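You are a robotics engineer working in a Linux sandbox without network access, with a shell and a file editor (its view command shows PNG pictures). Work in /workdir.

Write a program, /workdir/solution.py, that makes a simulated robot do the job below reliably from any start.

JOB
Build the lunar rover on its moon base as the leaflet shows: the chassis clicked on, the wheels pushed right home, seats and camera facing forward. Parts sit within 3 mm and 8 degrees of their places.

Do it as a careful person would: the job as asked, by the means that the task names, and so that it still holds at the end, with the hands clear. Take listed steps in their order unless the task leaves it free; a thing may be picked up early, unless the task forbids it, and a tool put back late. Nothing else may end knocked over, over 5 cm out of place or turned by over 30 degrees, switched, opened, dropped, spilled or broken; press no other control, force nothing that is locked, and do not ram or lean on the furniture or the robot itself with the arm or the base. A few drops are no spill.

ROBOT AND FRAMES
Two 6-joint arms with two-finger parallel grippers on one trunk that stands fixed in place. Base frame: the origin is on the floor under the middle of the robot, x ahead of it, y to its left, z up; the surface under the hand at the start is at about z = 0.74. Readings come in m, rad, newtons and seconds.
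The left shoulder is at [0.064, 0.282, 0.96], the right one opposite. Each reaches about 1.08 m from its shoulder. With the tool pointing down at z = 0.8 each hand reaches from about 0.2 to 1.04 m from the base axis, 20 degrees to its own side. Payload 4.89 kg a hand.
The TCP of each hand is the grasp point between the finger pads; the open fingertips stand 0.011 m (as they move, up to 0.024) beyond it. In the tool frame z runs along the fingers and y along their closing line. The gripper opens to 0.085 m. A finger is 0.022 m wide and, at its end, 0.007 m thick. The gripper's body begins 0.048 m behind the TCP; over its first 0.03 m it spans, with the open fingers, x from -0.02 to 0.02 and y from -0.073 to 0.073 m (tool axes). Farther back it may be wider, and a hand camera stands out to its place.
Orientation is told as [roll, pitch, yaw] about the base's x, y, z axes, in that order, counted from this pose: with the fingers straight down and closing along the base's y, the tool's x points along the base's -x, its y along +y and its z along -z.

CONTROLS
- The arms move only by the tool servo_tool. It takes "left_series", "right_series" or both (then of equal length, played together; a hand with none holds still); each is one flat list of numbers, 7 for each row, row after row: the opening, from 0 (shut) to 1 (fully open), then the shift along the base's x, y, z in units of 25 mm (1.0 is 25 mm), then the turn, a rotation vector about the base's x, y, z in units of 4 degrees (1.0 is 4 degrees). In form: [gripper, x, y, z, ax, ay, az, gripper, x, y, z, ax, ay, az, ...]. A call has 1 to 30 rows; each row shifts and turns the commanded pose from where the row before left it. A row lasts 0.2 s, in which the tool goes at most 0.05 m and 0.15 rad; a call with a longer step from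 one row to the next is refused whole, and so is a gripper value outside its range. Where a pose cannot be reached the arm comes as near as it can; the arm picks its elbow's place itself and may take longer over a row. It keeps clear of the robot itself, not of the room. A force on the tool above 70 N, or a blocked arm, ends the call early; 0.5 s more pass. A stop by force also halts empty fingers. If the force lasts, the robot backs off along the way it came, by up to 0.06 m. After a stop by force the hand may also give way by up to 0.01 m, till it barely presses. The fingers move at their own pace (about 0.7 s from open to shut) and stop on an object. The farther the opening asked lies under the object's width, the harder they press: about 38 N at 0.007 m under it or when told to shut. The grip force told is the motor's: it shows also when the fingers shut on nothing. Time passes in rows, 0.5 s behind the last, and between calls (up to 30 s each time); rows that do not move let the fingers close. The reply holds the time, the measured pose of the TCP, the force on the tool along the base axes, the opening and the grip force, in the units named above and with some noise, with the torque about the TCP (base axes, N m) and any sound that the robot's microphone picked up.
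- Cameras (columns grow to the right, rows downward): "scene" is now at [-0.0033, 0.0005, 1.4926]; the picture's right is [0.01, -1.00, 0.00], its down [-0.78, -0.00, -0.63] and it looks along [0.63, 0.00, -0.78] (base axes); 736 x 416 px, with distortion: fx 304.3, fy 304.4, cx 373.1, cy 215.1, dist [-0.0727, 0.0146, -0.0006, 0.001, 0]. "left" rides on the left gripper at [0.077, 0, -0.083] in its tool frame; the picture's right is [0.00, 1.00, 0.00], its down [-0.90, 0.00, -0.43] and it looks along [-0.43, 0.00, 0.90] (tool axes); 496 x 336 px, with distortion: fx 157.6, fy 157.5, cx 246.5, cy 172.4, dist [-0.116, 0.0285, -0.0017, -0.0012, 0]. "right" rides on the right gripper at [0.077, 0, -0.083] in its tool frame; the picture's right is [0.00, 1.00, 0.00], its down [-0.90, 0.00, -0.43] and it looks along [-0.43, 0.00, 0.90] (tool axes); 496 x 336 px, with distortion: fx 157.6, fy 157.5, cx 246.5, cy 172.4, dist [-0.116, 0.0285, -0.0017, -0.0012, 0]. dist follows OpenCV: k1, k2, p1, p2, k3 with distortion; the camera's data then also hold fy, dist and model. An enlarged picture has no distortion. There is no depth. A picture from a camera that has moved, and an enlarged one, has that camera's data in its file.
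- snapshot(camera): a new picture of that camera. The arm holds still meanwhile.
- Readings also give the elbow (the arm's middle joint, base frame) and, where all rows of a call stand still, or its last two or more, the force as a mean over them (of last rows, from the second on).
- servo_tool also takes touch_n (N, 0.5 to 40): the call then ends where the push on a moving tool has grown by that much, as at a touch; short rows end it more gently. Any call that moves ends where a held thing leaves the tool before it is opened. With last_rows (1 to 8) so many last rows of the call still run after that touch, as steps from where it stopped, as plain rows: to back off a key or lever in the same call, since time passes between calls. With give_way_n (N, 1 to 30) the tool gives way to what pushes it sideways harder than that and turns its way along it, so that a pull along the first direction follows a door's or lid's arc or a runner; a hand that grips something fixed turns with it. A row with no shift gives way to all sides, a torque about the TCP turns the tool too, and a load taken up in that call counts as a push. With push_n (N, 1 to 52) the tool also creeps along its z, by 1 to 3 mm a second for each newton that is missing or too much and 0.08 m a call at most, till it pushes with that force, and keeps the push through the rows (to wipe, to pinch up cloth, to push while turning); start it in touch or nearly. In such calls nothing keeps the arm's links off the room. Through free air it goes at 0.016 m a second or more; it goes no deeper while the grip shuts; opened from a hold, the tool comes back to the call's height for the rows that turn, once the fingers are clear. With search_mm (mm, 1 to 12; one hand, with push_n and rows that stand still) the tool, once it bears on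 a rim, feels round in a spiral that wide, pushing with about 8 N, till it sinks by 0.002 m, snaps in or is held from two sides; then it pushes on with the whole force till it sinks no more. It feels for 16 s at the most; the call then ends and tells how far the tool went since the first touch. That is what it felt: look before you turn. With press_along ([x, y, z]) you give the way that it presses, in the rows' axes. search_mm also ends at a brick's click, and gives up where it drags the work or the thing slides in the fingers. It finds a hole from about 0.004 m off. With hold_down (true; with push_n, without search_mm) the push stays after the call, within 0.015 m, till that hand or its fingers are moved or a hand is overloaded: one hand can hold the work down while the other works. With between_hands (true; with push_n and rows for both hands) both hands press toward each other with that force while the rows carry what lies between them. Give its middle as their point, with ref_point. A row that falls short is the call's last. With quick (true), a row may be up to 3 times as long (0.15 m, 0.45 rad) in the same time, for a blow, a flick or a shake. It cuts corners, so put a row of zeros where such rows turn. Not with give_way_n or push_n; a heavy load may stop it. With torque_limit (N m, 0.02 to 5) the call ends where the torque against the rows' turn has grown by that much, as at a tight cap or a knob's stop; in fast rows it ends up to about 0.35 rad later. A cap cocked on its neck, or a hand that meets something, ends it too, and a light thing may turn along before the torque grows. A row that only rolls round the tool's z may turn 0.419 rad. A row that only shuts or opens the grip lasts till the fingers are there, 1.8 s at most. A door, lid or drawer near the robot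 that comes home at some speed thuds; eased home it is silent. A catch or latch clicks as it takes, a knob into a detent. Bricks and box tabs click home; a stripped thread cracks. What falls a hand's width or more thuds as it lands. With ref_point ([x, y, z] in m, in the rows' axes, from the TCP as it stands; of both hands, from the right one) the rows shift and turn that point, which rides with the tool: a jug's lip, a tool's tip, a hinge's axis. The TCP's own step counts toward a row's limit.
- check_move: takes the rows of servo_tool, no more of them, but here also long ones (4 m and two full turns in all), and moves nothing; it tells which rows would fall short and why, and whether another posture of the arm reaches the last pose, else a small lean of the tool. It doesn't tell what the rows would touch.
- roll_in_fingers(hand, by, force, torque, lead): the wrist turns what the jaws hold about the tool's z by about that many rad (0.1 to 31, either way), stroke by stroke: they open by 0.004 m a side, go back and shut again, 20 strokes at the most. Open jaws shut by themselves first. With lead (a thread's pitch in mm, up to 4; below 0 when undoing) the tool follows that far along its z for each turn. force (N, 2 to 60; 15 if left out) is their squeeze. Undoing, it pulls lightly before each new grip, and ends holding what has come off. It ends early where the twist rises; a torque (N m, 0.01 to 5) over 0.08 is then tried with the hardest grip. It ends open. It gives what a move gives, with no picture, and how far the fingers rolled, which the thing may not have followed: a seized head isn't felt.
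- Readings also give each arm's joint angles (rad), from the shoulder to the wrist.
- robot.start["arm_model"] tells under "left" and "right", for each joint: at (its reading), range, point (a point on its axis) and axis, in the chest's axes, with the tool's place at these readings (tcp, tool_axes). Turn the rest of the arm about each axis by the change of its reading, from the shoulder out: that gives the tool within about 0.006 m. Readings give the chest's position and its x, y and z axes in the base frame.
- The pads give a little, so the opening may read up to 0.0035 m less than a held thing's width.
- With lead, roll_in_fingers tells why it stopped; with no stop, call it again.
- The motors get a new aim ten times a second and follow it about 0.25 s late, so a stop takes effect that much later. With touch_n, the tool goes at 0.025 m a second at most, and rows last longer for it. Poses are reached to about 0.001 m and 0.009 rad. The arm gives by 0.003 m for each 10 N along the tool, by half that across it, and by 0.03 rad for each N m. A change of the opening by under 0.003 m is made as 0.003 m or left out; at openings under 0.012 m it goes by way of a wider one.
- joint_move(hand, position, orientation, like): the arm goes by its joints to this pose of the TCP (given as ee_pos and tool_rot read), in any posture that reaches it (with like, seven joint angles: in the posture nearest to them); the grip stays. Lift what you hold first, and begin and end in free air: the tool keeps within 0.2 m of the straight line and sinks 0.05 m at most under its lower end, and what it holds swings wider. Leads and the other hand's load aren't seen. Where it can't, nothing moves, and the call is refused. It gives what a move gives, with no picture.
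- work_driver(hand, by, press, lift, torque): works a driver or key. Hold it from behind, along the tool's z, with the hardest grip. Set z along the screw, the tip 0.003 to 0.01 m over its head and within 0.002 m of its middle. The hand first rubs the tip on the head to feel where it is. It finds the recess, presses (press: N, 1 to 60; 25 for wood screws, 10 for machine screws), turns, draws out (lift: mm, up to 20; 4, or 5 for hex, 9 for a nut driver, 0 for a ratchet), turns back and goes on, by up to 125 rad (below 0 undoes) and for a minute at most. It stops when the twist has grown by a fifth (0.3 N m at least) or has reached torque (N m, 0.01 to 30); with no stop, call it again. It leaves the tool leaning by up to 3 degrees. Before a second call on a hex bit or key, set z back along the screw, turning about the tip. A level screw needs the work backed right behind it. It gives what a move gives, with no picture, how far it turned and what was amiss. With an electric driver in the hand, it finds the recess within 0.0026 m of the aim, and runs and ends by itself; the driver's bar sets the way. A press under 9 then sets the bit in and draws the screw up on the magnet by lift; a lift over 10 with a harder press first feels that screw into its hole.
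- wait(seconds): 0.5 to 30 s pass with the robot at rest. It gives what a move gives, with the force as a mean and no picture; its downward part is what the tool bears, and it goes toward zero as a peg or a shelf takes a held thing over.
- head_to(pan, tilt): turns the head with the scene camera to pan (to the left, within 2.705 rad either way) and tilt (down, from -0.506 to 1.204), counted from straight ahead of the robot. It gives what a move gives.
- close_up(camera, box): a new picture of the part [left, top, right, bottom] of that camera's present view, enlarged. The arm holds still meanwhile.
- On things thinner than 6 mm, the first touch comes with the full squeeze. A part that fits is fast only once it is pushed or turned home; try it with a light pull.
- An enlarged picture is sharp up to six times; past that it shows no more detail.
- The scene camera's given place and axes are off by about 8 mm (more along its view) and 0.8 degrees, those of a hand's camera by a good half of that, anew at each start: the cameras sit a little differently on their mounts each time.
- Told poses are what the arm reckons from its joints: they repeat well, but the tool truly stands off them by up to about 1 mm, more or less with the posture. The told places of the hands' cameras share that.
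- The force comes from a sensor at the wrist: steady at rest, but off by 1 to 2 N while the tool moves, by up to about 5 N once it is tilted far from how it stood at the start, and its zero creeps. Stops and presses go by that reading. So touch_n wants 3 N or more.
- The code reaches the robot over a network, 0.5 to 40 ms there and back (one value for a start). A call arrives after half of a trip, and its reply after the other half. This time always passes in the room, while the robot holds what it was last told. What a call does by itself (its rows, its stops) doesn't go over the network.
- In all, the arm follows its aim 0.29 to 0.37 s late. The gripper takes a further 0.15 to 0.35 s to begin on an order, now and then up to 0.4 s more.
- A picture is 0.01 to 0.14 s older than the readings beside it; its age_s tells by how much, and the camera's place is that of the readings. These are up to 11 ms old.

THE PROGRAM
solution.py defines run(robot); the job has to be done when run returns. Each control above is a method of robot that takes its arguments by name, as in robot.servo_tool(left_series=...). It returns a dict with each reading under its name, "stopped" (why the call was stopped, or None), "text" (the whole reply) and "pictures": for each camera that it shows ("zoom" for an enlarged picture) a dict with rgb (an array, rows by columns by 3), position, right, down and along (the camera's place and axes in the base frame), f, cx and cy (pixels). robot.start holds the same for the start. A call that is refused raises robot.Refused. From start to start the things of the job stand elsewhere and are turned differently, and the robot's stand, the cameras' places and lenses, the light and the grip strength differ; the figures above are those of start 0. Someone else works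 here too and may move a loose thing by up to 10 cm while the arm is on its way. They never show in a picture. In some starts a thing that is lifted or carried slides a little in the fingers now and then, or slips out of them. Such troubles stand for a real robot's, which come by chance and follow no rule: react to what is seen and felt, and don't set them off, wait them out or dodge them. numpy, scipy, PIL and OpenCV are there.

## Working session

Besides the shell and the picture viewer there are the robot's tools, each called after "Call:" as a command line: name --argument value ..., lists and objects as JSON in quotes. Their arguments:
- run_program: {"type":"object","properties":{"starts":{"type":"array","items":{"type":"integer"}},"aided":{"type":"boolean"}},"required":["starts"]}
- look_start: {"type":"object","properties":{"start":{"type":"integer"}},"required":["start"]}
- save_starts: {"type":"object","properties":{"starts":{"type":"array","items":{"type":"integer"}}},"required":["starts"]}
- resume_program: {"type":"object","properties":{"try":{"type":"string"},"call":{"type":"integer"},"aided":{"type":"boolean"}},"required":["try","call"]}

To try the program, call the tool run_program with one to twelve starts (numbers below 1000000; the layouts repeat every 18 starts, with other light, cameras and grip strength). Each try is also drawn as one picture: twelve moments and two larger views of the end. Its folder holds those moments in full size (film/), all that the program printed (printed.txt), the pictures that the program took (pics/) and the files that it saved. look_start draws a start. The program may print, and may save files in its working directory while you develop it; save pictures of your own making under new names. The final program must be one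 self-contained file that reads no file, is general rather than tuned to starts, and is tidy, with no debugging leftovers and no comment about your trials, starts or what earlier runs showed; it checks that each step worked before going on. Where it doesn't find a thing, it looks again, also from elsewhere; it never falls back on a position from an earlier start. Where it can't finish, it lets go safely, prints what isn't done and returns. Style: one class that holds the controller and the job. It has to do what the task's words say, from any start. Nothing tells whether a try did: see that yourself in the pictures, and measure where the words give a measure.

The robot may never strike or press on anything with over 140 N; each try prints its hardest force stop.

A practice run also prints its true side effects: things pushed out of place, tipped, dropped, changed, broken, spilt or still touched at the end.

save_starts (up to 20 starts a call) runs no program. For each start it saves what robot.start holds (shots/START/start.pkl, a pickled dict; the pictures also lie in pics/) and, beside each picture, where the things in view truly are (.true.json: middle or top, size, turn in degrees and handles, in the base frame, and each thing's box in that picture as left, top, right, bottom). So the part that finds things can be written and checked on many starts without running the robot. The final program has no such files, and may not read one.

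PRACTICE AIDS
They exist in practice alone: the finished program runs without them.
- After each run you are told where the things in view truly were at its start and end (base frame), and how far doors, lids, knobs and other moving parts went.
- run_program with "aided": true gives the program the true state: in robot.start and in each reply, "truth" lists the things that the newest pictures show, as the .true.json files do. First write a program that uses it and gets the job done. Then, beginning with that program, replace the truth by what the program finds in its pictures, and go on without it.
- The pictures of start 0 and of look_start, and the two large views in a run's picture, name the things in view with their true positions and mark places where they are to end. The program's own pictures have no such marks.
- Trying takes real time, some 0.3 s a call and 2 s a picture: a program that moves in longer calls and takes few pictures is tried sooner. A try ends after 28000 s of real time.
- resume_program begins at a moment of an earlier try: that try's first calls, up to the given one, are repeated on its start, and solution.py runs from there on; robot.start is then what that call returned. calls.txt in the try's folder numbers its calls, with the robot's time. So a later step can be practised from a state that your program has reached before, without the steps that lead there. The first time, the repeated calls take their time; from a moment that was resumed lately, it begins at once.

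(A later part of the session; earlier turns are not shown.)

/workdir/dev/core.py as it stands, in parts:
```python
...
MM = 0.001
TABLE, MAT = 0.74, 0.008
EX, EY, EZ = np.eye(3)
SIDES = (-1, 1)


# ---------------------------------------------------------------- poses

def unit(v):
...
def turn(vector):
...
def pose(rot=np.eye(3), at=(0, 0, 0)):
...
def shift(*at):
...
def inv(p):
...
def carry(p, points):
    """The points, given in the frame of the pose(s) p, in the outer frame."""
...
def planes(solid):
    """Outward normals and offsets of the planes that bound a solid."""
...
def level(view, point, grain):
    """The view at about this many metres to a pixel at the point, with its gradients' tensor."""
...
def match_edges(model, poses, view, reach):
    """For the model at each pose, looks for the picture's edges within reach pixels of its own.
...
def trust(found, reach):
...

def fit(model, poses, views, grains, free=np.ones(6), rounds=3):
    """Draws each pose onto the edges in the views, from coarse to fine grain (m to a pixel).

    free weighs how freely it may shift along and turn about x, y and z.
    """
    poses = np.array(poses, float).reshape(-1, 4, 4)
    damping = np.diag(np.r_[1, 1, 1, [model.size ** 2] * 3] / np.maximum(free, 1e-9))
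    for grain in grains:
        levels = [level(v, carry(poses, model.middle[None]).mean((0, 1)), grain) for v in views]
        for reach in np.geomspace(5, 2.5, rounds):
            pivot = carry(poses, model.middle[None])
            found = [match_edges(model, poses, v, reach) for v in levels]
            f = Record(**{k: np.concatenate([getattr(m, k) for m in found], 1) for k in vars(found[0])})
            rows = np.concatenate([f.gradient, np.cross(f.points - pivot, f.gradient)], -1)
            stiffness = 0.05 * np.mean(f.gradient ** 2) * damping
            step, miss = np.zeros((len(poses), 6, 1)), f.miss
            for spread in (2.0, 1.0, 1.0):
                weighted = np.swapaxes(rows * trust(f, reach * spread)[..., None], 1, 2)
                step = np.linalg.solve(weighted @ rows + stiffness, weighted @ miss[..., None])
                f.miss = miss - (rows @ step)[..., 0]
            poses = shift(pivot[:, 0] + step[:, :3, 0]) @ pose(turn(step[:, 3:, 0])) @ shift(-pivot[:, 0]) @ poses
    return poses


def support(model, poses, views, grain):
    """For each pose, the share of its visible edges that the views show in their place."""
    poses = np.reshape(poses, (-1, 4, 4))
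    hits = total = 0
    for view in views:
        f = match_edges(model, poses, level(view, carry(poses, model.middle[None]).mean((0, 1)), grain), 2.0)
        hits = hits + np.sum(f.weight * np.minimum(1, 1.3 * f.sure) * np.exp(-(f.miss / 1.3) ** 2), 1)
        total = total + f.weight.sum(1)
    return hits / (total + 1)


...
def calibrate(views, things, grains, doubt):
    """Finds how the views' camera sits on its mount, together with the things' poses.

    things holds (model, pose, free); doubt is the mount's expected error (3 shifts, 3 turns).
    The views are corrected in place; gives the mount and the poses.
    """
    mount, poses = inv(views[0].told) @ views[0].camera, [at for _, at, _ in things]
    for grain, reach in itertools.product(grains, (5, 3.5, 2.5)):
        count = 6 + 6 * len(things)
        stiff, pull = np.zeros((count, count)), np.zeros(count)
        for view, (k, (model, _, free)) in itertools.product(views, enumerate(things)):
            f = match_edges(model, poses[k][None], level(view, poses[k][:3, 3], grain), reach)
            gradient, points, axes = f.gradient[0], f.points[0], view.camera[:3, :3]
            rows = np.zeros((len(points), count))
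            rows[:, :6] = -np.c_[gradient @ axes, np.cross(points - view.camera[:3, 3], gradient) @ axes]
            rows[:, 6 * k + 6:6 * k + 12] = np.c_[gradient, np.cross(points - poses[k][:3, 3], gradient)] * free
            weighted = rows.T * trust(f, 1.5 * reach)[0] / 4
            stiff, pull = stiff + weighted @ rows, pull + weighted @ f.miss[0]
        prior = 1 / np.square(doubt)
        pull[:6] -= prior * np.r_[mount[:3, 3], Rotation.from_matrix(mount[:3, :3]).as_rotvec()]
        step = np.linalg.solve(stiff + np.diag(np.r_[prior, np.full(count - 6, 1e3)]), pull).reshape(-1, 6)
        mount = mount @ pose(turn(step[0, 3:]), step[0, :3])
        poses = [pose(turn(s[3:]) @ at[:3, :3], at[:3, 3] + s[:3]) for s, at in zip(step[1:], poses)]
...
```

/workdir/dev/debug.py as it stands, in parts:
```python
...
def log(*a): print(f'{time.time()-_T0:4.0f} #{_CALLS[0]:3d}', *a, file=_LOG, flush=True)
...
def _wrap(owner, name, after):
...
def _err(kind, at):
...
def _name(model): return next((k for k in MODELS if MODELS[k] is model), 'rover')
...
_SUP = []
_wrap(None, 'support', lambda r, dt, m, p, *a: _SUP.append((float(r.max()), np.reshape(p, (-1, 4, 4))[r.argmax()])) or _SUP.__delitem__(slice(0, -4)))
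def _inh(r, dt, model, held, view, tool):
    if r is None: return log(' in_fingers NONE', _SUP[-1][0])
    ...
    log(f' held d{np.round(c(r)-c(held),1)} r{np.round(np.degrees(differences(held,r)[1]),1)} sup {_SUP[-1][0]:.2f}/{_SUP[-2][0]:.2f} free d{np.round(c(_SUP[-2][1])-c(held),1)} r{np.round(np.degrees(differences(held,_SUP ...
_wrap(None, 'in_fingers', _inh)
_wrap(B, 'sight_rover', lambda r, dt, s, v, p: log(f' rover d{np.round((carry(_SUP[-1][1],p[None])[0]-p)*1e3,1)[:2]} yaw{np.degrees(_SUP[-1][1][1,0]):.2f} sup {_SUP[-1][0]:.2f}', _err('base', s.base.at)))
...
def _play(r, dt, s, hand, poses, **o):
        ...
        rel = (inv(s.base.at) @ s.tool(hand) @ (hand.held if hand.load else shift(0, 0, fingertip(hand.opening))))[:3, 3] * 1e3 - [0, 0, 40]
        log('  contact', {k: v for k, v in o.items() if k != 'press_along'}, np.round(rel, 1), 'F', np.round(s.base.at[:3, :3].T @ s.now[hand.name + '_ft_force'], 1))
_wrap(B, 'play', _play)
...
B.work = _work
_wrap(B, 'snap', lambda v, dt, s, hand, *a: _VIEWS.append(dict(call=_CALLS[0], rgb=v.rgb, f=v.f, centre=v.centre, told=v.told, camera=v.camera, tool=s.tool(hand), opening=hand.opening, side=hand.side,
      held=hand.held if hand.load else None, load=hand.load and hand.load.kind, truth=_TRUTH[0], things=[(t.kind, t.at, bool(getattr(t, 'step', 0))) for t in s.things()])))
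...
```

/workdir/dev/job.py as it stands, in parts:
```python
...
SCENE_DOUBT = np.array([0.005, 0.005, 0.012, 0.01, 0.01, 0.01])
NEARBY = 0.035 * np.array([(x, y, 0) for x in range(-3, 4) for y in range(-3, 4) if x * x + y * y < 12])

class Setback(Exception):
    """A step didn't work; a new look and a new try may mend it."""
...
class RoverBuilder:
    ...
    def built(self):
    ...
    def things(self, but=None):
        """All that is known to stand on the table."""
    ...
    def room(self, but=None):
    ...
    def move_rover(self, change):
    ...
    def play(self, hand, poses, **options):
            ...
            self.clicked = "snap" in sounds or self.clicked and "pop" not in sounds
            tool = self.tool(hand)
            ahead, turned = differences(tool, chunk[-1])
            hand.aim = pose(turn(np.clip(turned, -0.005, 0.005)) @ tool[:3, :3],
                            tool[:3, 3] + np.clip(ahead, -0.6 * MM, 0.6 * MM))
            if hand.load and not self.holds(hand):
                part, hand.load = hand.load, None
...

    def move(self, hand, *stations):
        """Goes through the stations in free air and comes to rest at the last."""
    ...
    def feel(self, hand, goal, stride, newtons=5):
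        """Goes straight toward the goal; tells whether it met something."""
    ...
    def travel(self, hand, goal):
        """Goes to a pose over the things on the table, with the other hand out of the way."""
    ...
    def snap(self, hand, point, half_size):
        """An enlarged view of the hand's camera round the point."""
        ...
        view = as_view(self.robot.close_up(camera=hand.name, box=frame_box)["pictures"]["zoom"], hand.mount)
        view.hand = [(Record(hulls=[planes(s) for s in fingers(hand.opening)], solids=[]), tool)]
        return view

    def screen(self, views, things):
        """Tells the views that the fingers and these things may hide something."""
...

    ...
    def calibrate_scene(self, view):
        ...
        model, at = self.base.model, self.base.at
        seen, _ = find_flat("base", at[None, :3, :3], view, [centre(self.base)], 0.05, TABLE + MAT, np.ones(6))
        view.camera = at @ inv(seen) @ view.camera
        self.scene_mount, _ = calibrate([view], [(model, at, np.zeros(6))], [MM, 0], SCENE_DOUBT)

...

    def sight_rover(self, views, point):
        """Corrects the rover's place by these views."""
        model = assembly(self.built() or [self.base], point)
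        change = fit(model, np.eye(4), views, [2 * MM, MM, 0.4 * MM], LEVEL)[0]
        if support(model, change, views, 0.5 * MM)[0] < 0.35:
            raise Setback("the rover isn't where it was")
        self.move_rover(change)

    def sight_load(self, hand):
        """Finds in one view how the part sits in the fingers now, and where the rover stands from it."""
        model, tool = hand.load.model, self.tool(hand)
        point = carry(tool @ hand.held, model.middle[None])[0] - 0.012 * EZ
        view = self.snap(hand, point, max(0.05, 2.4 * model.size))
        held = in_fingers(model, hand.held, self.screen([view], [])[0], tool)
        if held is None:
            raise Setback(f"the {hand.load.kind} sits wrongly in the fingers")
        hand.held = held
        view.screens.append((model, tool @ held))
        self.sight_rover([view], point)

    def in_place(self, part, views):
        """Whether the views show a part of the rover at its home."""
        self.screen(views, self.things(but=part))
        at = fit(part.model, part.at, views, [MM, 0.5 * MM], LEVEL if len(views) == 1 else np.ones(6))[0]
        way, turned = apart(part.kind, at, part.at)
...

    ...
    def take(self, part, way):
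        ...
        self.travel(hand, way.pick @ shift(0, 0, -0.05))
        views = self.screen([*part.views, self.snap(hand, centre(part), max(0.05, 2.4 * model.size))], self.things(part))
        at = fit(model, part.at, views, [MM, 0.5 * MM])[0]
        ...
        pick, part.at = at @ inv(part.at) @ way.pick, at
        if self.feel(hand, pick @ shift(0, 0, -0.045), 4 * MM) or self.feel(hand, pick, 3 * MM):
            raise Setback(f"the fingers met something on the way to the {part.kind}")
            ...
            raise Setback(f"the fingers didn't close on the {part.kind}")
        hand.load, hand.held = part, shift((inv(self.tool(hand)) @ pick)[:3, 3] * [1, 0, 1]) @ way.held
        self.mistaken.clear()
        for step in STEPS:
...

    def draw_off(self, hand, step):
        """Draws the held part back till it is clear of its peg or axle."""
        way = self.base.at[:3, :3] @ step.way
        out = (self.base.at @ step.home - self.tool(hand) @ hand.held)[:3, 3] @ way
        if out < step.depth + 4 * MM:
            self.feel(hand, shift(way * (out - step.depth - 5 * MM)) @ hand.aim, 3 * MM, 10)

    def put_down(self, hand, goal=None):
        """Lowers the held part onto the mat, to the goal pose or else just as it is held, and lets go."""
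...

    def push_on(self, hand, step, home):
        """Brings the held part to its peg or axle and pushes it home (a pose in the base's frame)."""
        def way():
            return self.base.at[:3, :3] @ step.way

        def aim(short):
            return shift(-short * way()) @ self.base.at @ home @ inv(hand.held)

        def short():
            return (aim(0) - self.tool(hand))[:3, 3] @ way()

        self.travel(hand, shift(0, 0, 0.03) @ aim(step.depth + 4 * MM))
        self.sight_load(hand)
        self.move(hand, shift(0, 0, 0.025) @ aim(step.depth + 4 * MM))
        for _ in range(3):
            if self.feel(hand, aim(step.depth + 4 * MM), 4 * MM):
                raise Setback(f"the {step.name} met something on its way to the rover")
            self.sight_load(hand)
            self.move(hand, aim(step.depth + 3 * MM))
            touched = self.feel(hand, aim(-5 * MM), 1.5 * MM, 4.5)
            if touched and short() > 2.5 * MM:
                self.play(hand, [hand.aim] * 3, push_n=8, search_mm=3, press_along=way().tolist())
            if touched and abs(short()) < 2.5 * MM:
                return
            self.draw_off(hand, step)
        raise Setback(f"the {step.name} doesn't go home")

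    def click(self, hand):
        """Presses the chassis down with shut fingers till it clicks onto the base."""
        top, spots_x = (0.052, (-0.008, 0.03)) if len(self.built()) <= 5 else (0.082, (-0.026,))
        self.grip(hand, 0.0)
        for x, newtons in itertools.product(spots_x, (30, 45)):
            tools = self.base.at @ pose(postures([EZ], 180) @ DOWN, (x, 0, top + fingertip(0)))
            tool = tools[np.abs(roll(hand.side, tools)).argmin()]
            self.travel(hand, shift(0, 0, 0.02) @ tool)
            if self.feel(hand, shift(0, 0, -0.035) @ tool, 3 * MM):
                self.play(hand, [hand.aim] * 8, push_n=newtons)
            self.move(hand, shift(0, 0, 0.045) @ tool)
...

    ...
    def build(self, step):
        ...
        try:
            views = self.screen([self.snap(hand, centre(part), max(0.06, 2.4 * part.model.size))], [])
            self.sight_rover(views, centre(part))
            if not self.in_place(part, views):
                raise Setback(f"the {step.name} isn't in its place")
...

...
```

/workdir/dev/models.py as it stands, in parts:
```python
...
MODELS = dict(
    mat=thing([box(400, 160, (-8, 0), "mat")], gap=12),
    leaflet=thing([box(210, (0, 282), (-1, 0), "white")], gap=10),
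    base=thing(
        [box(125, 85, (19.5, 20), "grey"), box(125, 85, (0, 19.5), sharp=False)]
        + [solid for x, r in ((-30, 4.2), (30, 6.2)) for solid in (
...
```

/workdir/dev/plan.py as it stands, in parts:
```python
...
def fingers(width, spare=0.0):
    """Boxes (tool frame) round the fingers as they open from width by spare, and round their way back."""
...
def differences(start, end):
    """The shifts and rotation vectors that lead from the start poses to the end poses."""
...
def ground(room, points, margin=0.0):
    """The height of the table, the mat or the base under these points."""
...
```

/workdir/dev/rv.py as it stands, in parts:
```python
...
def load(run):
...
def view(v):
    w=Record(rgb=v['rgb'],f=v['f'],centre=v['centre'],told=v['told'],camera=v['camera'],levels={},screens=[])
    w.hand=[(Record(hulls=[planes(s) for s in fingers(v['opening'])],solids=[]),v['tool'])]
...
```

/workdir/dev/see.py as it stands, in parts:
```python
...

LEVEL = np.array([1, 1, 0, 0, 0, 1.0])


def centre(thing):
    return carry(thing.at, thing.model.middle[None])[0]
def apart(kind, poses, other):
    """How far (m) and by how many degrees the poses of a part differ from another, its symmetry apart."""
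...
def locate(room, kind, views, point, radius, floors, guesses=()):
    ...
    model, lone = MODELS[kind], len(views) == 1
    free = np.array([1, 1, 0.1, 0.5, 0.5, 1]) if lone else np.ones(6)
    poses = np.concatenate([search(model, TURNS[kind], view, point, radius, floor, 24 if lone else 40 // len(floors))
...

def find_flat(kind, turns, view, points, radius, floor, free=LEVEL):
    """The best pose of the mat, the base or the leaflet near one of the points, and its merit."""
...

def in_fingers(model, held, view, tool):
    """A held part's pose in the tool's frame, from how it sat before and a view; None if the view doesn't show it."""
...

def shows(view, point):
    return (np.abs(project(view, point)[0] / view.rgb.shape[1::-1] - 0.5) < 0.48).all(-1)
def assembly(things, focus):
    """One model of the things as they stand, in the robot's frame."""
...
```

```bash
cd /workdir/dev; mkdir -p old; cp core.py see.py job.py plan.py old/; python - <<'EOF'
import re
def sub(path, old, new, count=1):
    s=open(path).read(); assert old in s, (path, old); open(path,'w').write(s.replace(old,new,count))
def between(path, start, end, new):
    s=open(path).read(); a=s.index(start); b=s.index(end,a); open(path,'w').write(s[:a]+new+s[b:])

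between('core.py','def fit(','def support(','''def fit(model, poses, views, grains, ways=ANYHOW):
    """Draws each pose onto the edges in the views, from coarse to fine grain (m to a pixel).

    ways holds the moves that it may make, each as a shift and a turn about its middle.
    """
    poses = np.array(poses, float).reshape(-1, 4, 4)
    ways = np.array(ways) / np.repeat([1, model.size], 3)
    for grain in grains:
        levels = [level(v, carry(poses, model.middle[None]).mean((0, 1)), grain) for v in views]
        for reach in (5, 3.5, 2.5):
            pivot = carry(poses, model.middle[None])
            found = [match_edges(model, poses, v, reach) for v in levels]
            f = Record(**{k: np.concatenate([getattr(m, k) for m in found], 1) for k in vars(found[0])})
            rows = np.concatenate([f.gradient, np.cross(f.points - pivot, f.gradient)], -1) @ ways.T
            damping, miss = 0.05 * np.mean(f.gradient ** 2) * np.eye(len(ways)), f.miss
            for spread in (2.0, 1.0, 1.0):
                weighted = np.swapaxes(rows * trust(f, reach * spread)[..., None], 1, 2)
                amounts = np.linalg.solve(weighted @ rows + damping, weighted @ miss[..., None])
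                f.miss = miss - (rows @ amounts)[..., 0]
            step = amounts[..., 0] @ ways
            poses = shift(pivot[:, 0] + step[:, :3]) @ pose(turn(step[:, 3:])) @ shift(-pivot[:, 0]) @ poses
    return poses


''')
sub('core.py','SIDES = (-1, 1)\n','SIDES = (-1, 1)\nANYHOW = np.eye(6)\nLEVEL = ANYHOW[[0, 1, 5]]\n')
sub('core.py','things holds (model, pose, free);','things holds (model, pose, ways);')
sub('core.py','(k, (model, _, free))','(k, (model, _, ways))')
sub('core.py','gradient)] * free','gradient)] * ways.sum(0)')
sub('see.py','LEVEL = np.array([1, 1, 0, 0, 0, 1.0])\n\n\n','')
sub('see.py','free = np.array([1, 1, 0.1, 0.5, 0.5, 1]) if lone else np.ones(6)','ways = np.diag([1, 1, 0.3, 0.7, 0.7, 1]) if lone else ANYHOW')
s=open('see.py').read().replace(', free)',', ways)').replace('free=LEVEL','ways=LEVEL'); open('see.py','w').write(s)
between('see.py','def in_fingers(','def shows(','''def settle(room, kind, at):
    """A loose part's pose, put right by what follows from its resting on the ground, where it nearly does."""
    model, up = MODELS[kind], at[2, :3]
    exact = unit(up * (np.abs(up) > 0.05))
    if np.abs(exact).max() > 0.999 or kind == "wheel":
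        at = at @ shift(model.middle) @ pose(turn(np.cross(exact, up))) @ shift(-model.middle)
    points = carry(at, model.points)
    least, most = ((ground(room, points, margin) - points[:, 2]).max() for margin in (-3 * MM, 3 * MM))
    rise = np.clip(0, least, most)
    return shift(0, 0, rise * (abs(rise) < 2.5 * MM)) @ at


def sideways(model, at, view, upward=1.0):
    """The two shifts that move a thing across the view's line of sight; upward weighs their part along z."""
    sight = unit(carry(at, model.middle[None])[0] - view.camera[:3, 3])
    right = unit(np.cross(view.camera[:3, 1], sight))
    return np.pad(unit(np.array([right, np.cross(sight, right)]) * [1, 1, upward]), ((0, 0), (0, 3)))


def realign(model, at, view, upward=1.0):
    """The pose shifted a little, to where one view shows the thing, and its support there."""
    poses = np.concatenate([fit(model, at, [view], grains, sideways(model, at, view, upward))
                            for grains in ([0.4 * MM], [0.8 * MM, 0.4 * MM])])
    scores = support(model, poses, [view], 0.4 * MM)
    return poses[scores.argmax()], scores.max()


def in_fingers(model, at, view, tool):
    """A held part's pose from a view, given the pose that it should have; None if the view doesn't show it.

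    One view tells distance poorly, so the plainest account wins: it sits as before, it has slid down, or else.
    """
    across = tool[:3, 1]
    down = unit(across * across[2] - EZ)
    slides = np.pad([across, down, np.cross(across, down)], ((0, 0), (0, 3)))
    pads, grains = (tool @ shift(0, 0, 0.012))[:3, 3], [0.8 * MM, 0.4 * MM]
    lower = [shift(drop * MM * down) for drop in (0, 3, 6, 10, 14)]
    tipped = [shift(pads) @ pose(turn(tilt * across)) @ shift(-pads) for tilt in (0, -0.2, 0.2, -0.45, 0.45)]
    poses = np.concatenate([
        [realign(model, at, view)[0]],
        fit(model, lower @ at, [view], grains, slides[:2]),
        fit(model, [low @ tip @ at for low in lower[::2] for tip in tipped], [view], grains,
            [*slides, np.r_[0, 0, 0, across]])])
    scores = support(model, poses, [view], 0.4 * MM)
    moved = np.linalg.norm((poses - at)[:, :3, 3], axis=1)
    doubts = np.r_[0.2 * (moved[0] > 0.8 * MM), [0.04] * len(lower), [0.2] * 3 * len(tipped)] + 3 * moved
    best = np.argmax(scores - doubts)
    return poses[best] if scores[best] > 0.35 else None


''')

sub('job.py','0.05, TABLE + MAT, np.ones(6))','0.05, TABLE + MAT, ANYHOW)')
sub('job.py','[(model, at, np.zeros(6))]','[(model, at, 0 * ANYHOW)]')
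sub('job.py','LEVEL if len(views) == 1 else np.ones(6)','LEVEL if len(views) == 1 else ANYHOW')
between('job.py','    def sight_rover(','    def in_place(','''    def sight_rover(self, views, point):
        """Corrects the rover's place by these views."""
        model = assembly([self.base, *self.built()], point)
        changes = np.concatenate([fit(model, np.eye(4), views, MM * np.array(grains), LEVEL)
                                  for grains in ([0.5], [1, 0.5], [2.5, 1, 0.5])])
        scores = support(model, changes, views, 0.5 * MM)
        if scores.max() < 0.45:
            raise Setback("the rover isn't where it was")
        self.move_rover(changes[scores.argmax()])

    def sight_load(self, hand):
        """Finds how the part sits in the fingers now, and where the rover stands from it."""
        model, tool = hand.load.model, self.tool(hand)
        point = carry(tool @ hand.held, model.middle[None])[0] - 0.008 * EZ
        views = [self.snap(hand, point, half_size) for half_size in (max(0.04, 2 * model.size), 0.115)]
        at = in_fingers(model, tool @ hand.held, self.screen(views[:1], self.built())[0], tool)
        if at is None:
            raise Setback(f"the {hand.load.kind} sits wrongly in the fingers")
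        hand.held = inv(tool) @ at
        self.sight_rover(self.screen(views, [Record(kind=hand.load.kind, model=model, at=at)]), point)

''')
between('job.py','        views = self.screen([*part.views, self.snap(hand, centre(part)','        if self.feel(hand, pick @ shift(0, 0, -0.045)','''        views, part.views = self.screen([*part.views, self.closely(hand, part)], self.things(but=part)), []
        at = settle(self.room(but=part), part.kind, fit(model, part.at, views, [MM, 0.5 * MM])[0])
        at, score = realign(model, at, views[-1], 0.2)
        if apart(part.kind, at, part.at)[0] > 4 * MM or score < 0.35:
            raise Setback(f"the {part.kind} isn't where it was")
        pick, part.at = at @ inv(part.at) @ way.pick, at
''')
sub('job.py','''        hand.load, hand.held = part, shift((inv(self.tool(hand)) @ pick)[:3, 3] * [1, 0, 1]) @ way.held
''','''        tool = self.tool(hand)
        part.at = tool @ shift((inv(tool) @ pick)[:3, 3] * [1, 0, 1]) @ way.held
        at, score = realign(model, part.at, self.screen([self.closely(hand, part)], self.things(but=part))[0], 0.2)
        hand.load, hand.held = part, inv(tool) @ (at if score > 0.4 else part.at)
''')
sub('job.py','''    def screen(self, views, things):''','''    def closely(self, hand, part):
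        return self.snap(hand, centre(part), max(0.045, 2.2 * part.model.size))

    def screen(self, views, things):''')
between('job.py','    def push_on(','    def click(','''    def push_on(self, hand, step, home):
        """Brings the held part to its peg or axle and pushes it home (a pose in the base's frame)."""
        def aim(short, aside=(0, 0)):
            way = self.base.at[:3, :3] @ step.way
            tool = shift(-short * way) @ self.base.at @ home @ inv(hand.held)
            first = unit(np.cross(way, tool[:3, 1]))
            return shift(MM * (aside[0] * first + aside[1] * np.cross(way, first))) @ tool

        self.travel(hand, shift(0, 0, 0.04) @ aim(step.depth + 4 * MM))
        self.sight_load(hand)
        self.move(hand, shift(0, 0, 0.035) @ aim(step.depth + 4 * MM))
        if self.feel(hand, aim(step.depth + 4 * MM), 4 * MM):
            raise Setback(f"the {step.name} met something on its way to the rover")
        for aside in PROBES:
            self.sight_load(hand)
            self.move(hand, aim(step.depth + 2.5 * MM, aside))
            if self.push(hand, step):
                return
            self.draw_off(hand, step)
        raise Setback(f"the {step.name} doesn't go home")

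    def short(self, hand, step):
        """How far the held part still has to go along its peg or axle."""
        return (self.base.at @ step.home - self.tool(hand) @ hand.held)[:3, 3] @ self.base.at[:3, :3] @ step.way

    def push(self, hand, step):
        """Pushes the held part on gently, anew after each touch, till it goes no farther; tells whether it is home."""
        way = self.base.at[:3, :3] @ step.way
        for _ in range(8):
            before = self.short(hand, step)
            if not self.feel(hand, shift((before + 5 * MM) * way) @ hand.aim, 1.2 * MM, 4.5):
                return False
            if before - self.short(hand, step) < 0.4 * MM:
                break
        return abs(self.short(hand, step)) < 2.5 * MM

''')
between('job.py','    def draw_off(','    def put_down(','''    def draw_off(self, hand, step):
        """Draws the held part back till it is clear of its peg or axle."""
        for _ in range(4):
            left = step.depth + 4 * MM - self.short(hand, step)
            if left < MM or not self.feel(hand, shift(self.base.at[:3, :3] @ step.way * -left) @ hand.aim, 2 * MM, 6):
                return

''')
sub('job.py','''            views = self.screen([self.snap(hand, centre(part), max(0.06, 2.4 * part.model.size))], [])
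            self.sight_rover(views, centre(part))
            if not self.in_place(part, views):''','''            views = self.screen([self.closely(hand, part), self.snap(hand, centre(part), 0.13)], [])
            self.sight_rover(views, centre(part))
            if not self.in_place(part, views[:1]):''')
sub('job.py','''NEARBY = ''','''PROBES = [(0, 0), (1.4, 0), (-1.4, 0), (0, 1.4), (0, -1.4), (2.8, 0), (-2.8, 0), (1.6, 1.6), (-1.6, -1.6), (1.6, -1.6),
          (-1.6, 1.6), (4.2, 0), (-4.2, 0)]
NEARBY = ''')

between('debug.py','def _inh(',"_wrap(None, 'in_fingers'",'''def _inh(r, dt, model, at, view, tool):
    if r is None: return log(' in_fingers NONE', _SUP[-1][0])
    c = lambda P: carry(inv(tool) @ P, model.middle[None])[0] * 1e3
    sc = _LAST[0]
    log(f' held d{np.round(c(r)-c(at),1)} r{np.degrees(tool[:3,1] @ differences(at,r)[1]):.1f} sup {sc[0]:.2f}/{sc[1:6].max():.2f}/{sc[6:].max():.2f}', _err(_name(model), r))
_LAST = [None]
_wrap(None, 'support', lambda r, dt, *a: _LAST.__setitem__(0, r))
_wrap(None, 'realign', lambda r, dt, model, at, view, up=1: up != 1 and log(f' realign d{np.round((r[0]-at)[:3,3]*1e3,1)} s{r[1]:.2f}', _err(_name(model), r[0])))
''')
sub('debug.py',"_wrap(None, 'support', lambda r, dt, m, p","_wrap(None, 'support', lambda r, dt, m, p")
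sub('debug.py',"log('  contact', {k: v for k, v in o.items() if k != 'press_along'},","log('  contact', *o.values(),")
EOF
python build.py debug; cat > t13.py <<'EOF'
from rv import *
import sys,time
np.set_printoptions(precision=1,suppress=True,linewidth=200)
KIND=dict(block='battery')
MID = dict(seat=[0,0,19.5],console=[4,0,15],camera=[-6.5,0,19],chest=[0,0,10],battery=[0,0,15],roof=[0,0,7],mast=[0,0,36],dish=[0,0,15.5],wheel=[0,0,0],chassis=[0,0,12],base=[0,0,24])
def err(v,kind,at):
    c=carry(at,np.array([MID[kind]])*MM)[0]
    ts=[t for t in v['truth'] or [] if KIND.get(t['name'].split()[-1],t['name'].split()[-1])==kind]
    return min([(c-t['centre'])*1e3 for t in ts],key=np.linalg.norm) if ts else None
for run in sys.argv[1:]:
  print(run); last=None
  for v in load(run):
    if not v['load']: last=None; continue
    w=view(v); m=MODELS[v['load']]; tool=v['tool']
    w.screens+= [(MODELS[k],at) for k,at,b in v['things'] if b]
    t0=time.time()
    if last is None:
        at,s=realign(m,tool@v['held'],w,.2)
        if s<.5: at=in_fingers(m,tool@v['held'],w,tool)
        print(v['call'],v['load'],'ref',f'{s:.2f}',err(v,v['load'],at),end=' | ')
    else:
        at=in_fingers(m,tool@last,w,tool)
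        if at is None: print('NONE'); continue
        print(v['call'],(inv(tool)@at-last)[:3,3]*1e3,f'{np.degrees(tool[:3,1]@differences(tool@last,at)[1]):.0f}',err(v,v['load'],at),f'{time.time()-t0:.1f}s')
    last=inv(tool)@at
EOF
python t13.py 018_start0 018_start1
```

```text
1674 lines
018_start0
72 chassis ref 0.34 [0.3 0.4 0.1] | 75 [-0.2 -0.2 -0.2] 0 [0.4 0.2 1.1] 0.4s
109 wheel ref 0.85 [ 0.6 -0.8  0.3] | 112 [-0.  0. -0.] 0 [ 0.7 -0.5  0.7] 0.3s
129 wheel ref 0.81 [ 0.7 -0.4  1.2] | 132 [-0.1 -0.6 -0.1] 0 [ 0.1 -0.2  0.4] 0.3s
138 [-0.2  0.2 -0.1] 0 [ 0.9 -0.5  1.5] 0.3s
172 wheel ref 0.35 [-0.4  0.2  1.1] | 175 [-0.3  0.1 -0.2] 0 [ 0.1 -0.   1.4] 0.3s
182 [0.2 0.1 0.1] 0 [-0.1  0.1  1. ] 0.3s
231 wheel ref 0.83 [0.7 0.1 1.3] | 234 [0.1 0.3 0. ] 0 [-0.3  0.3  0.6] 0.4s
240 [ 0.1 -0.2  0.1] 0 [ 0.4 -0.5  1.2] 0.4s
271 seat ref 0.78 [1.  0.5 1.1] | 274 [ 0.1 -0.2  0.1] 0 [1.2 0.2 0.6] 0.4s
294 seat ref 0.85 [ 1.4 -0.4  1. ] | 297 [-0.  -0.2 -0. ] 0 [ 1.1 -0.4  1. ] 0.4s
315 console ref 0.68 [ 0.6 -0.1  2. ] | 319 [-0.  -0.6 -0. ] 0 [-0.2  0.2  1.4] 0.3s
373 console ref 0.82 [ 0.9 -0.7  0.1] | 376 [ 0.2 -0.   0.2] 0 [-0.1 -1.3  0.9] 0.3s
459 console ref 0.76 [-0.2 -0.3  0.6] | 462 [-0.1 -0.1 -0.1] 0 [ 0.5 -1.1  0.9] 0.3s
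018_start1
58 chassis ref 0.76 [-0.3  0.9 -0.2] | 61 [-0.1  0.4 -0.1] 0 [-0.   0.4  0.5] 0.4s
67 [-1.   0.1 -4.7] -2 [-0.3  0.5  0.8] 0.4s
115 wheel ref 0.85 [-0.3  1.7  1.3] | 120 [0.2 0.3 0.1] 0 [-0.3  1.4  0.6] 0.2s
126 [-0.3 -0.  -0.2] 0 [-1.1  1.   1.4] 0.2s
142 wheel ref 0.85 [-0.1  2.1  0.4] | 145 [ 0.2 -0.2  0.1] 0 [-0.   1.1  0.5] 0.3s
179 wheel ref 0.71 [-0.7  0.7  1.6] | 182 [-0.3 -0.1 -0.2] 0 [-0.2  0.6  1.7] 0.3s
202 wheel ref 0.83 [-0.6  1.4  0.1] | 205 [ 0.4 -0.1  0.3] 0 [-0.   1.6 -0. ] 0.4s
211 [0.  0.1 0. ] 0 [-1.   1.1  0.7] 0.4s
244 seat ref 0.86 [ 0.1 -0.5  0.1] | 247 [0.2 0.  0.2] 0 [-0.2 -0.3  0.3] 0.4s
268 seat ref 0.68 [ 0.1  1.1 -0.1] | 271 [ 0.2 -0.3  0.2] 0 [ 0.4  1.9 -0.5] 0.4s
300 console ref 0.70 [-0.6 -1.3 -0.5] | 303 [0.1 0.1 0.1] 0 [-0.9 -1.4 -0. ] 0.3s
325 chest ref 0.75 [0.7 0.2 1. ] | 328 [-0.3 -0.2 -0.2] 0 [ 0.6 -0.4  1.5] 0.4s
336 [0.8 1.5 1.2] 0 [ 2.5  2.2 -9.9] 0.4s
342 [-0.2 -0.  -0.1] 0 [  1.5   1.  -10.1] 0.4s
392 console ref 0.66 [0.2 1.1 0.5] | 395 [ 0.1 -0.   0. ] 0 [0.1 1.  0.1] 0.4s
419 chest ref 0.69 [-0.7  0.4  2.9] | 423 [-0.2  0.2 -0.2] 0 [-1.6  0.7  2.3] 0.4s
431 [1.7 0.1 2.5] 0 [ 0.8  0.2 -2.2] 0.4s
457 camera ref 0.72 [ 0.4 -0.1  0.7] | 462 [0.1 0.1 0.1] 0 [ 0.  -0.2 -0.3] 0.4s
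478 battery ref 0.75 [ 0.8 -0.3 -0.3] | 481 [-0.2  0.6 -0.1] 0 [ 1.   0.1 -0.4] 0.4s
499 roof ref 0.79 [-0.5  0.4  0.4] | 502 [-0.4 -0.  -0.3] 0 [-0.1  0.2  0.4] 0.8s
520 mast ref 0.59 [-0.3  0.1  0.8] | 523 [0.1 0.2 0.1] 0 [-0.4  1.3  0.4] 0.4s
529 [-0.5  0.  -0.4] 0 [-0.2  1.1 -1.3] 0.4s
548 dish ref 0.48 [-0.7 -0.5  1.7] | 553 [-0.1 -0.3 -0. ] 0 [-1.1 -0.4  2.6] 0.6s
```

```bash
cd /workdir/dev; python - <<'EOF'
from rv import *
np.set_printoptions(precision=2,suppress=True,linewidth=200)
V=load('018_start0')
for side in(1,-1):
    E=np.array([inv(v['tool'])@v['told'] for v in V if v['side']==side]); m=np.median(E,0)
    D=np.array([np.r_[(e@inv(m))[:3,3]*1e3,Rotation.from_matrix((e@inv(m))[:3,:3]).as_rotvec()*1e3] for e in E])
    print(m[:3,3]*1e3,D.std(0),np.abs(D).max(0))
    print([(v['call'],d[:3].round(1).tolist()) for v,d in zip([v for v in V if v['side']==side],D) if v['load']][:14])
import json; print(open('/workdir/start0/pics/000_left.json').read())
EOF
```

```text
[ 76.69   0.23 -83.31] [0.23 0.22 0.17 0.96 0.88 0.59] [0.57 0.76 0.41 2.45 2.29 1.2 ]
[(72, [-0.0, 0.2, -0.1]), (75, [0.6, 0.0, -0.1]), (271, [-0.1, 0.1, -0.0]), (274, [-0.1, -0.0, 0.1]), (294, [-0.2, -0.1, 0.2]), (297, [0.0, -0.2, -0.2]), (315, [0.5, 0.0, 0.2]), (319, [0.2, -0.1, 0.0]), (373, [0.2, -0.0, -0.2]), (376, [0.3, 0.2, -0.1]), (459, [0.4, 0.1, -0.1]), (462, [0.3, 0.3, -0.3])]
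[ 76.79   0.22 -82.98] [0.2  0.17 0.17 0.87 0.62 0.67] [0.73 0.45 0.53 1.99 1.19 1.64]
[(109, [0.0, -0.2, 0.2]), (112, [0.2, -0.1, 0.1]), (129, [0.1, 0.4, 0.3]), (132, [0.2, -0.2, -0.0]), (138, [0.0, -0.1, 0.1]), (172, [0.1, 0.0, 0.2]), (175, [-0.2, 0.1, 0.0]), (182, [0.1, 0.2, -0.1]), (231, [-0.1, -0.1, -0.1]), (234, [-0.2, 0.2, 0.1]), (240, [0.1, -0.0, -0.0])]
{"position": [0.5292, 0.3037, 1.0941], "right": [-0.003, 1.0, -0.0006], "down": [0.9028, 0.0029, 0.4299], "along": [0.4299, 0.0007, -0.9028], "f": 157.6, "cx": 246.5, "cy": 172.4, "fy": 157.5, "dist": [-0.116, 0.0285, -0.0017, -0.0012, 0], "model": "radial", "age_s": 0.029}
```

```bash
cd /workdir/dev; cat > ed.py <<'EOF'
def sub(path, old, new, count=1):
    s=open(path).read(); assert old in s, (path, old); open(path,'w').write(s.replace(old,new,count))
def between(path, start, end, new):
    s=open(path).read(); a=s.index(start); b=s.index(end,a); open(path,'w').write(s[:a]+new+s[b:])
EOF
python - <<'EOF'
from ed import *
sub('job.py','''        view.hand = [(Record(hulls=[planes(s) for s in fingers(hand.opening)], solids=[]), tool)]
''','''        hand.eye += 0.1 * (inv(tool) @ view.told - hand.eye)
        view.tool = view.told @ inv(hand.eye)
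        view.hand = [(Record(hulls=[planes(s) for s in fingers(hand.opening)], solids=[]), view.tool)]
''')
between('job.py','        model, tool = hand.load.model, self.tool(hand)\n        point = carry','    def in_place(','''        model = hand.load.model
        point = carry(self.tool(hand) @ hand.held, model.middle[None])[0] - 0.008 * EZ
        near, wide = (self.snap(hand, point, half_size) for half_size in (max(0.04, 2 * model.size), 0.115))
        at = in_fingers(model, near.tool @ hand.held, *self.screen([near], self.built()))
        if at is None:
            raise Setback(f"the {hand.load.kind} sits wrongly in the fingers")
        hand.held = inv(near.tool) @ at
        self.sight_rover(self.screen([near, wide], [Record(kind=hand.load.kind, model=model, at=at)]), point)

''')
between('job.py','        tool = self.tool(hand)\n        part.at = tool @ shift','        self.mistaken.clear()','''        view, = self.screen([self.closely(hand, part)], self.things(but=part))
        part.at = view.tool @ shift((inv(view.tool) @ pick)[:3, 3] * [1, 0, 1]) @ way.held
        at, score = realign(model, part.at, view, 0.2)
        hand.load, hand.held = part, inv(view.tool) @ (at if score > 0.4 else part.at)
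''')
sub('see.py','def in_fingers(model, at, view, tool):','def in_fingers(model, at, view):')
sub('see.py','across = tool[:3, 1]','across = view.tool[:3, 1]')
sub('see.py','(tool @ shift(0, 0, 0.012))','(view.tool @ shift(0, 0, 0.012))')
sub('debug.py','def _inh(r, dt, model, at, view, tool):\n','def _inh(r, dt, model, at, view):\n    tool = view.tool\n')
sub('debug.py','tool=s.tool(hand), opening','tool=v.tool, opening')
sub('rv.py',"levels={},screens=[])","levels={},screens=[],tool=v['tool'])")
EOF
python build.py debug
```

```text
1677 lines
```

Call:
run_program --starts '[0,2,3,4,5,6]' --aided true

```text
start 0: the program ran to its end; ended at 984 s after 478 calls; force stops 0; side effects: none; picture: runs/019_start0/film.png
truly, at the start (base frame, m): moon base middle [0.651, -0.018, 0.772], turned -95.0 degrees; rover wheel middle [0.497, -0.198, 0.772], turned -90.0 degrees; rover wheel middle [0.557, -0.198, 0.772], turned -90.0 degrees; rover wheel middle [0.497, -0.298, 0.772], turned -90.0 degrees; rover wheel middle [0.557, -0.298, 0.772], turned -90.0 degrees; rover seat middle [0.558, 0.384, 0.767], turned 127.0 degrees; rover seat middle [0.497, 0.35, 0.767], turned -95.0 degrees; control console middle [0.57, 0.315, 0.763], turned -88.0 degrees; sample chest middle [0.635, 0.414, 0.755], turned -170.0 degrees; rover camera middle [0.561, 0.223, 0.767], turned -78.0 degrees; battery block middle [0.488, -0.002, 0.763], turned -49.0 degrees; solar roof middle [0.767, -0.307, 0.755], turned -28.0 degrees; aerial mast middle [0.453, -0.314, 0.784], turned 7.0 degrees; aerial dish middle [0.579, -0.418, 0.755], turned -30.0 degrees; rover chassis middle [0.672, 0.27, 0.76], turned -87.0 degrees; rover leaflet middle [0.915, 0.114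, 0.873], turned -92.0 degrees
truly, at the end (base frame, m): moon base middle [0.651, -0.018, 0.772], turned -95.0 degrees; rover wheel middle [0.7, 0.042, 0.793], turned -95.0 degrees; rover wheel middle [0.614, 0.05, 0.793], turned -95.0 degrees; rover wheel middle [0.689, -0.085, 0.793], turned -95.0 degrees; rover wheel middle [0.602, -0.078, 0.793], turned -95.0 degrees; rover seat middle [0.558, 0.384, 0.767], turned 127.0 degrees; rover seat middle [0.497, 0.35, 0.767], turned -95.0 degrees; control console middle [0.57, 0.315, 0.763], turned -88.0 degrees; sample chest middle [0.635, 0.414, 0.755], turned -171.0 degrees; rover camera middle [0.561, 0.223, 0.767], turned -78.0 degrees; battery block middle [0.488, -0.002, 0.763], turned -49.0 degrees; solar roof middle [0.767, -0.307, 0.755], turned -27.0 degrees; aerial mast middle [0.453, -0.314, 0.784], turned 7.0 degrees; aerial dish middle [0.579, -0.418, 0.755], turned -30.0 degrees; rover chassis middle [0.651, -0.018, 0.8], turned -95.0 degrees
Setback: the fingers met something on the way to the seat
Setback: the fingers met something on the way to the seat
Setback: the fingers met something on the way to the seat
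Setback: the fingers met something on the way to the seat
Setback: the fingers met something on the way to the seat
Not done: left seat, right seat, console, chest, camera, battery, roof, mast, dish

start 2: the program ran to its end; ended at 1293 s after 627 calls; force stops 0; side effects: none; picture: runs/019_start2/film.png
truly, at the start (base frame, m): moon base middle [0.641, -0.052, 0.772], turned -175.0 degrees; rover wheel middle [0.532, -0.207, 0.772], turned -91.0 degrees; rover wheel middle [0.592, -0.209, 0.772], turned -91.0 degrees; rover wheel middle [0.529, -0.307, 0.772], turned -91.0 degrees; rover wheel middle [0.589, -0.309, 0.772], turned -91.0 degrees; rover seat middle [0.608, 0.37, 0.767], turned -115.0 degrees; rover seat middle [0.514, 0.334, 0.767], turned 21.0 degrees; control console middle [0.607, 0.261, 0.763], turned -101.0 degrees; sample chest middle [0.546, 0.39, 0.758], turned -53.0 degrees; rover camera middle [0.624, 0.144, 0.767], turned 89.0 degrees; battery block middle [0.492, 0.249, 0.762], turned 111.0 degrees; solar roof middle [0.703, -0.364, 0.755], turned 25.0 degrees; aerial mast middle [0.807, 0.096, 0.784], turned -155.0 degrees; aerial dish middle [0.492, -0.355, 0.763], turned -174.0 degrees; rover chassis middle [0.729, 0.272, 0.76], turned 96.0 degrees; rover board middle [0.651, -0.011, 0.748], turned -91.0 degrees
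truly, at the end (base frame, m): moon base middle [0.641, -0.052, 0.772], turned -175.0 degrees; rover wheel middle [0.709, -0.09, 0.793], turned 5.0 degrees; rover wheel middle [0.702, -0.004, 0.793], turned 5.0 degrees; rover wheel middle [0.581, -0.1, 0.793], turned -175.0 degrees; rover wheel middle [0.574, -0.014, 0.793], turned 5.0 degrees; rover seat middle [0.633, -0.067, 0.819], turned -175.0 degrees; rover seat middle [0.632, -0.038, 0.819], turned -175.0 degrees; control console middle [0.664, -0.05, 0.815], turned -175.0 degrees; sample chest middle [0.696, -0.047, 0.81], turned 5.0 degrees; rover camera middle [0.733, -0.044, 0.819], turned -175.0 degrees; battery block middle [0.59, -0.057, 0.815], turned -175.0 degrees; solar roof middle [0.589, -0.056, 0.829], turned 5.0 degrees; aerial mast middle [0.554, -0.059, 0.836], turned -125.0 degrees; aerial dish middle [0.554, -0.059, 0.877], turned -148.0 degrees; rover chassis middle [0.641, -0.052, 0.8], turned -175.0 degrees
Setback: the camera isn't where it was
Setback: the wheel isn't where it was
Setback: the wheel isn't where it was
Setback: the wheel isn't where it was
Setback: the wheel isn't where it was
Not done: rear right wheel

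start 3: the program ran to its end; ended at 1485 s after 838 calls; force stops 0; side effects: none; picture: runs/019_start3/film.png
truly, at the start (base frame, m): moon base middle [0.669, 0.058, 0.772], turned -101.0 degrees; rover wheel middle [0.495, -0.154, 0.772], turned -90.0 degrees; rover wheel middle [0.555, -0.153, 0.772], turned -90.0 degrees; rover wheel middle [0.496, -0.254, 0.772], turned -90.0 degrees; rover wheel middle [0.556, -0.253, 0.772], turned -90.0 degrees; rover seat middle [0.63, 0.482, 0.752], turned -176.0 degrees; rover seat middle [0.463, 0.482, 0.752], turned -55.0 degrees; control console middle [0.576, 0.456, 0.76], turned -144.0 degrees; sample chest middle [0.532, 0.328, 0.758], turned -132.0 degrees; rover camera middle [0.546, 0.242, 0.767], turned -84.0 degrees; battery block middle [0.492, -0.056, 0.763], turned -107.0 degrees; solar roof middle [0.568, -0.326, 0.755], turned -106.0 degrees; aerial mast middle [0.728, -0.227, 0.784], turned -90.0 degrees; aerial dish middle [0.675, -0.353, 0.763], turned -169.0 degrees; rover chassis middle [0.667, 0.316, 0.76], turned -87.0 degrees; rover board middle [0.609, 0.046, 0.748], turned -90.0 degrees
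truly, at the end (base frame, m): moon base middle [0.669, 0.058, 0.772], turned -101.0 degrees; rover wheel middle [0.723, 0.113, 0.793], turned -101.0 degrees; rover wheel middle [0.638, 0.129, 0.793], turned -101.0 degrees; rover wheel middle [0.699, -0.013, 0.793], turned -101.0 degrees; rover wheel middle [0.614, 0.004, 0.793], turned -101.0 degrees; rover seat middle [0.652, 0.052, 0.819], turned -101.0 degrees; rover seat middle [0.681, 0.047, 0.819], turned -100.0 degrees; control console middle [0.673, 0.08, 0.815], turned -101.0 degrees; sample chest middle [0.679, 0.112, 0.81], turned -101.0 degrees; rover camera middle [0.686, 0.149, 0.819], turned -101.0 degrees; battery block middle [0.659, 0.007, 0.815], turned -101.0 degrees; solar roof middle [0.66, 0.007, 0.829], turned -101.0 degrees; aerial mast middle [0.652, -0.028, 0.836], turned -28.0 degrees; aerial dish middle [0.652, -0.028, 0.877], turned -150.0 degrees; rover chassis middle [0.669, 0.058, 0.8], turned -101.0 degrees
Setback: the console doesn't go home
Setback: the battery doesn't go home
The rover is built.

start 4: the program ran to its end; ended at 1128 s after 627 calls; force stops 0; side effects: none; picture: runs/019_start4/film.png
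truly, at the start (base frame, m): moon base middle [0.632, 0.1, 0.772], turned -90.0 degrees; rover wheel middle [0.497, -0.098, 0.772], turned -90.0 degrees; rover wheel middle [0.557, -0.098, 0.772], turned -90.0 degrees; rover wheel middle [0.497, -0.198, 0.772], turned -90.0 degrees; rover wheel middle [0.557, -0.198, 0.772], turned -90.0 degrees; rover seat middle [0.548, 0.421, 0.767], turned -84.0 degrees; rover seat middle [0.467, 0.488, 0.767], turned 158.0 degrees; control console middle [0.518, 0.324, 0.763], turned -45.0 degrees; sample chest middle [0.552, 0.507, 0.756], turned -21.0 degrees; rover camera middle [0.573, 0.283, 0.767], turned -108.0 degrees; battery block middle [0.467, 0.04, 0.763], turned 123.0 degrees; solar roof middle [0.605, -0.278, 0.755], turned -84.0 degrees; aerial mast middle [0.633, -0.16, 0.784], turned -82.0 degrees; aerial dish middle [0.644, -0.096, 0.763], turned 128.0 degrees; rover chassis middle [0.748, 0.398, 0.76], turned -13.0 degrees; rover board middle [0.612, 0.1, 0.748], turned -90.0 degrees
truly, at the end (base frame, m): moon base middle [0.632, 0.1, 0.772], turned -90.0 degrees; rover wheel middle [0.675, 0.164, 0.793], turned -90.0 degrees; rover wheel middle [0.589, 0.164, 0.793], turned -90.0 degrees; rover wheel middle [0.675, 0.036, 0.793], turned -90.0 degrees; rover wheel middle [0.589, 0.036, 0.793], turned -90.0 degrees; rover seat middle [0.617, 0.091, 0.819], turned -91.0 degrees; rover seat middle [0.647, 0.091, 0.819], turned -90.0 degrees; control console middle [0.632, 0.122, 0.815], turned -90.0 degrees; sample chest middle [0.632, 0.155, 0.81], turned -90.0 degrees; rover camera middle [0.632, 0.192, 0.819], turned -90.0 degrees; battery block middle [0.632, 0.048, 0.815], turned 90.0 degrees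; solar roof middle [0.632, 0.048, 0.829], turned 90.0 degrees; aerial mast middle [0.632, 0.012, 0.836], turned -18.0 degrees; aerial dish middle [0.632, 0.013, 0.877], turned 148.0 degrees; rover chassis middle [0.632, 0.1, 0.8], turned -90.0 degrees
Setback: the front left wheel isn't in its place
Setback: the seat isn't where it was
Setback: the dish sits wrongly in the fingers
The rover is built.

start 5: the program ran to its end; ended at 1024 s after 574 calls; force stops 0; side effects: none; picture: runs/019_start5/film.png
truly, at the start (base frame, m): moon base middle [0.567, 0.063, 0.772], turned -92.0 degrees; rover wheel middle [0.426, -0.131, 0.772], turned -92.0 degrees; rover wheel middle [0.486, -0.133, 0.772], turned -92.0 degrees; rover wheel middle [0.423, -0.231, 0.772], turned -92.0 degrees; rover wheel middle [0.483, -0.233, 0.772], turned -92.0 degrees; rover seat middle [0.502, 0.45, 0.767], turned 174.0 degrees; rover seat middle [0.451, 0.386, 0.767], turned 1.0 degrees; control console middle [0.512, 0.375, 0.763], turned 72.0 degrees; sample chest middle [0.458, 0.337, 0.758], turned 62.0 degrees; rover camera middle [0.507, 0.285, 0.767], turned -14.0 degrees; battery block middle [0.707, 0.341, 0.763], turned -172.0 degrees; solar roof middle [0.407, 0.043, 0.755], turned 66.0 degrees; aerial mast middle [0.447, -0.054, 0.784], turned -92.0 degrees; aerial dish middle [0.677, -0.146, 0.763], turned 173.0 degrees; rover chassis middle [0.615, 0.332, 0.76], turned -89.0 degrees; rover board middle [0.547, 0.064, 0.748], turned -92.0 degrees
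truly, at the end (base frame, m): moon base middle [0.567, 0.063, 0.772], turned -92.0 degrees; rover wheel middle [0.612, 0.126, 0.793], turned -92.0 degrees; rover wheel middle [0.526, 0.129, 0.793], turned -91.0 degrees; rover wheel middle [0.609, -0.002, 0.793], turned -92.0 degrees; rover wheel middle [0.522, 0.001, 0.793], turned -91.0 degrees; rover seat middle [0.582, 0.054, 0.819], turned -92.0 degrees; rover seat middle [0.553, 0.055, 0.819], turned -92.0 degrees; control console middle [0.568, 0.085, 0.815], turned -91.0 degrees; sample chest middle [0.569, 0.118, 0.81], turned -92.0 degrees; rover camera middle [0.57, 0.156, 0.819], turned -91.0 degrees; battery block middle [0.566, 0.012, 0.815], turned 88.0 degrees; solar roof middle [0.566, 0.012, 0.829], turned 88.0 degrees; aerial mast middle [0.565, -0.025, 0.836], turned -19.0 degrees; aerial dish middle [0.565, -0.024, 0.877], turned -167.0 degrees; rover chassis middle [0.567, 0.063, 0.8], turned -92.0 degrees
Setback: the chassis slipped out of the fingers
Setback: the chest isn't in its place
The rover is built.

start 6: the program ran to its end; ended at 1200 s after 764 calls; force stops 0; side effects: none; picture: runs/019_start6/film.png
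truly, at the start (base frame, m): moon base middle [0.654, 0.034, 0.772], turned -90.0 degrees; rover wheel middle [0.52, -0.165, 0.772], turned -90.0 degrees; rover wheel middle [0.58, -0.165, 0.772], turned -90.0 degrees; rover wheel middle [0.521, -0.265, 0.772], turned -90.0 degrees; rover wheel middle [0.581, -0.265, 0.772], turned -90.0 degrees; rover seat middle [0.57, 0.379, 0.767], turned 125.0 degrees; rover seat middle [0.539, 0.436, 0.767], turned -80.0 degrees; control console middle [0.658, 0.329, 0.763], turned 28.0 degrees; sample chest middle [0.618, 0.442, 0.756], turned -179.0 degrees; rover camera middle [0.611, 0.253, 0.767], turned 157.0 degrees; battery block middle [0.776, 0.155, 0.763], turned -7.0 degrees; solar roof middle [0.522, -0.012, 0.755], turned -132.0 degrees; aerial mast middle [0.718, -0.134, 0.784], turned 14.0 degrees; aerial dish middle [0.737, -0.305, 0.763], turned -134.0 degrees; rover chassis middle [0.757, 0.361, 0.76], turned 86.0 degrees; rover board middle [0.634, 0.034, 0.748], turned -90.0 degrees
truly, at the end (base frame, m): moon base middle [0.654, 0.035, 0.772], turned -90.0 degrees; rover wheel middle [0.697, 0.099, 0.793], turned -90.0 degrees; rover wheel middle [0.611, 0.098, 0.793], turned -90.0 degrees; rover wheel middle [0.698, -0.029, 0.793], turned -90.0 degrees; rover wheel middle [0.611, -0.03, 0.793], turned -90.0 degrees; rover seat middle [0.64, 0.026, 0.819], turned -90.0 degrees; rover seat middle [0.669, 0.026, 0.819], turned -90.0 degrees; control console middle [0.654, 0.057, 0.815], turned -90.0 degrees; sample chest middle [0.702, 0.245, 0.758], turned 90.0 degrees; rover camera middle [0.611, 0.253, 0.767], turned 157.0 degrees; battery block middle [0.776, 0.155, 0.763], turned -7.0 degrees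; solar roof middle [0.523, -0.012, 0.755], turned -132.0 degrees; aerial mast middle [0.718, -0.134, 0.784], turned 14.0 degrees; aerial dish middle [0.737, -0.305, 0.763], turned -134.0 degrees; rover chassis middle [0.654, 0.035, 0.8], turned -90.0 degrees
Setback: the front left wheel isn't in its place
Setback: the fingers met something on the way to the wheel
Setback: the console doesn't go home
Setback: the chest doesn't go home
Setback: the chest doesn't go home
Not done: chest, camera, battery, roof, mast, dish
```

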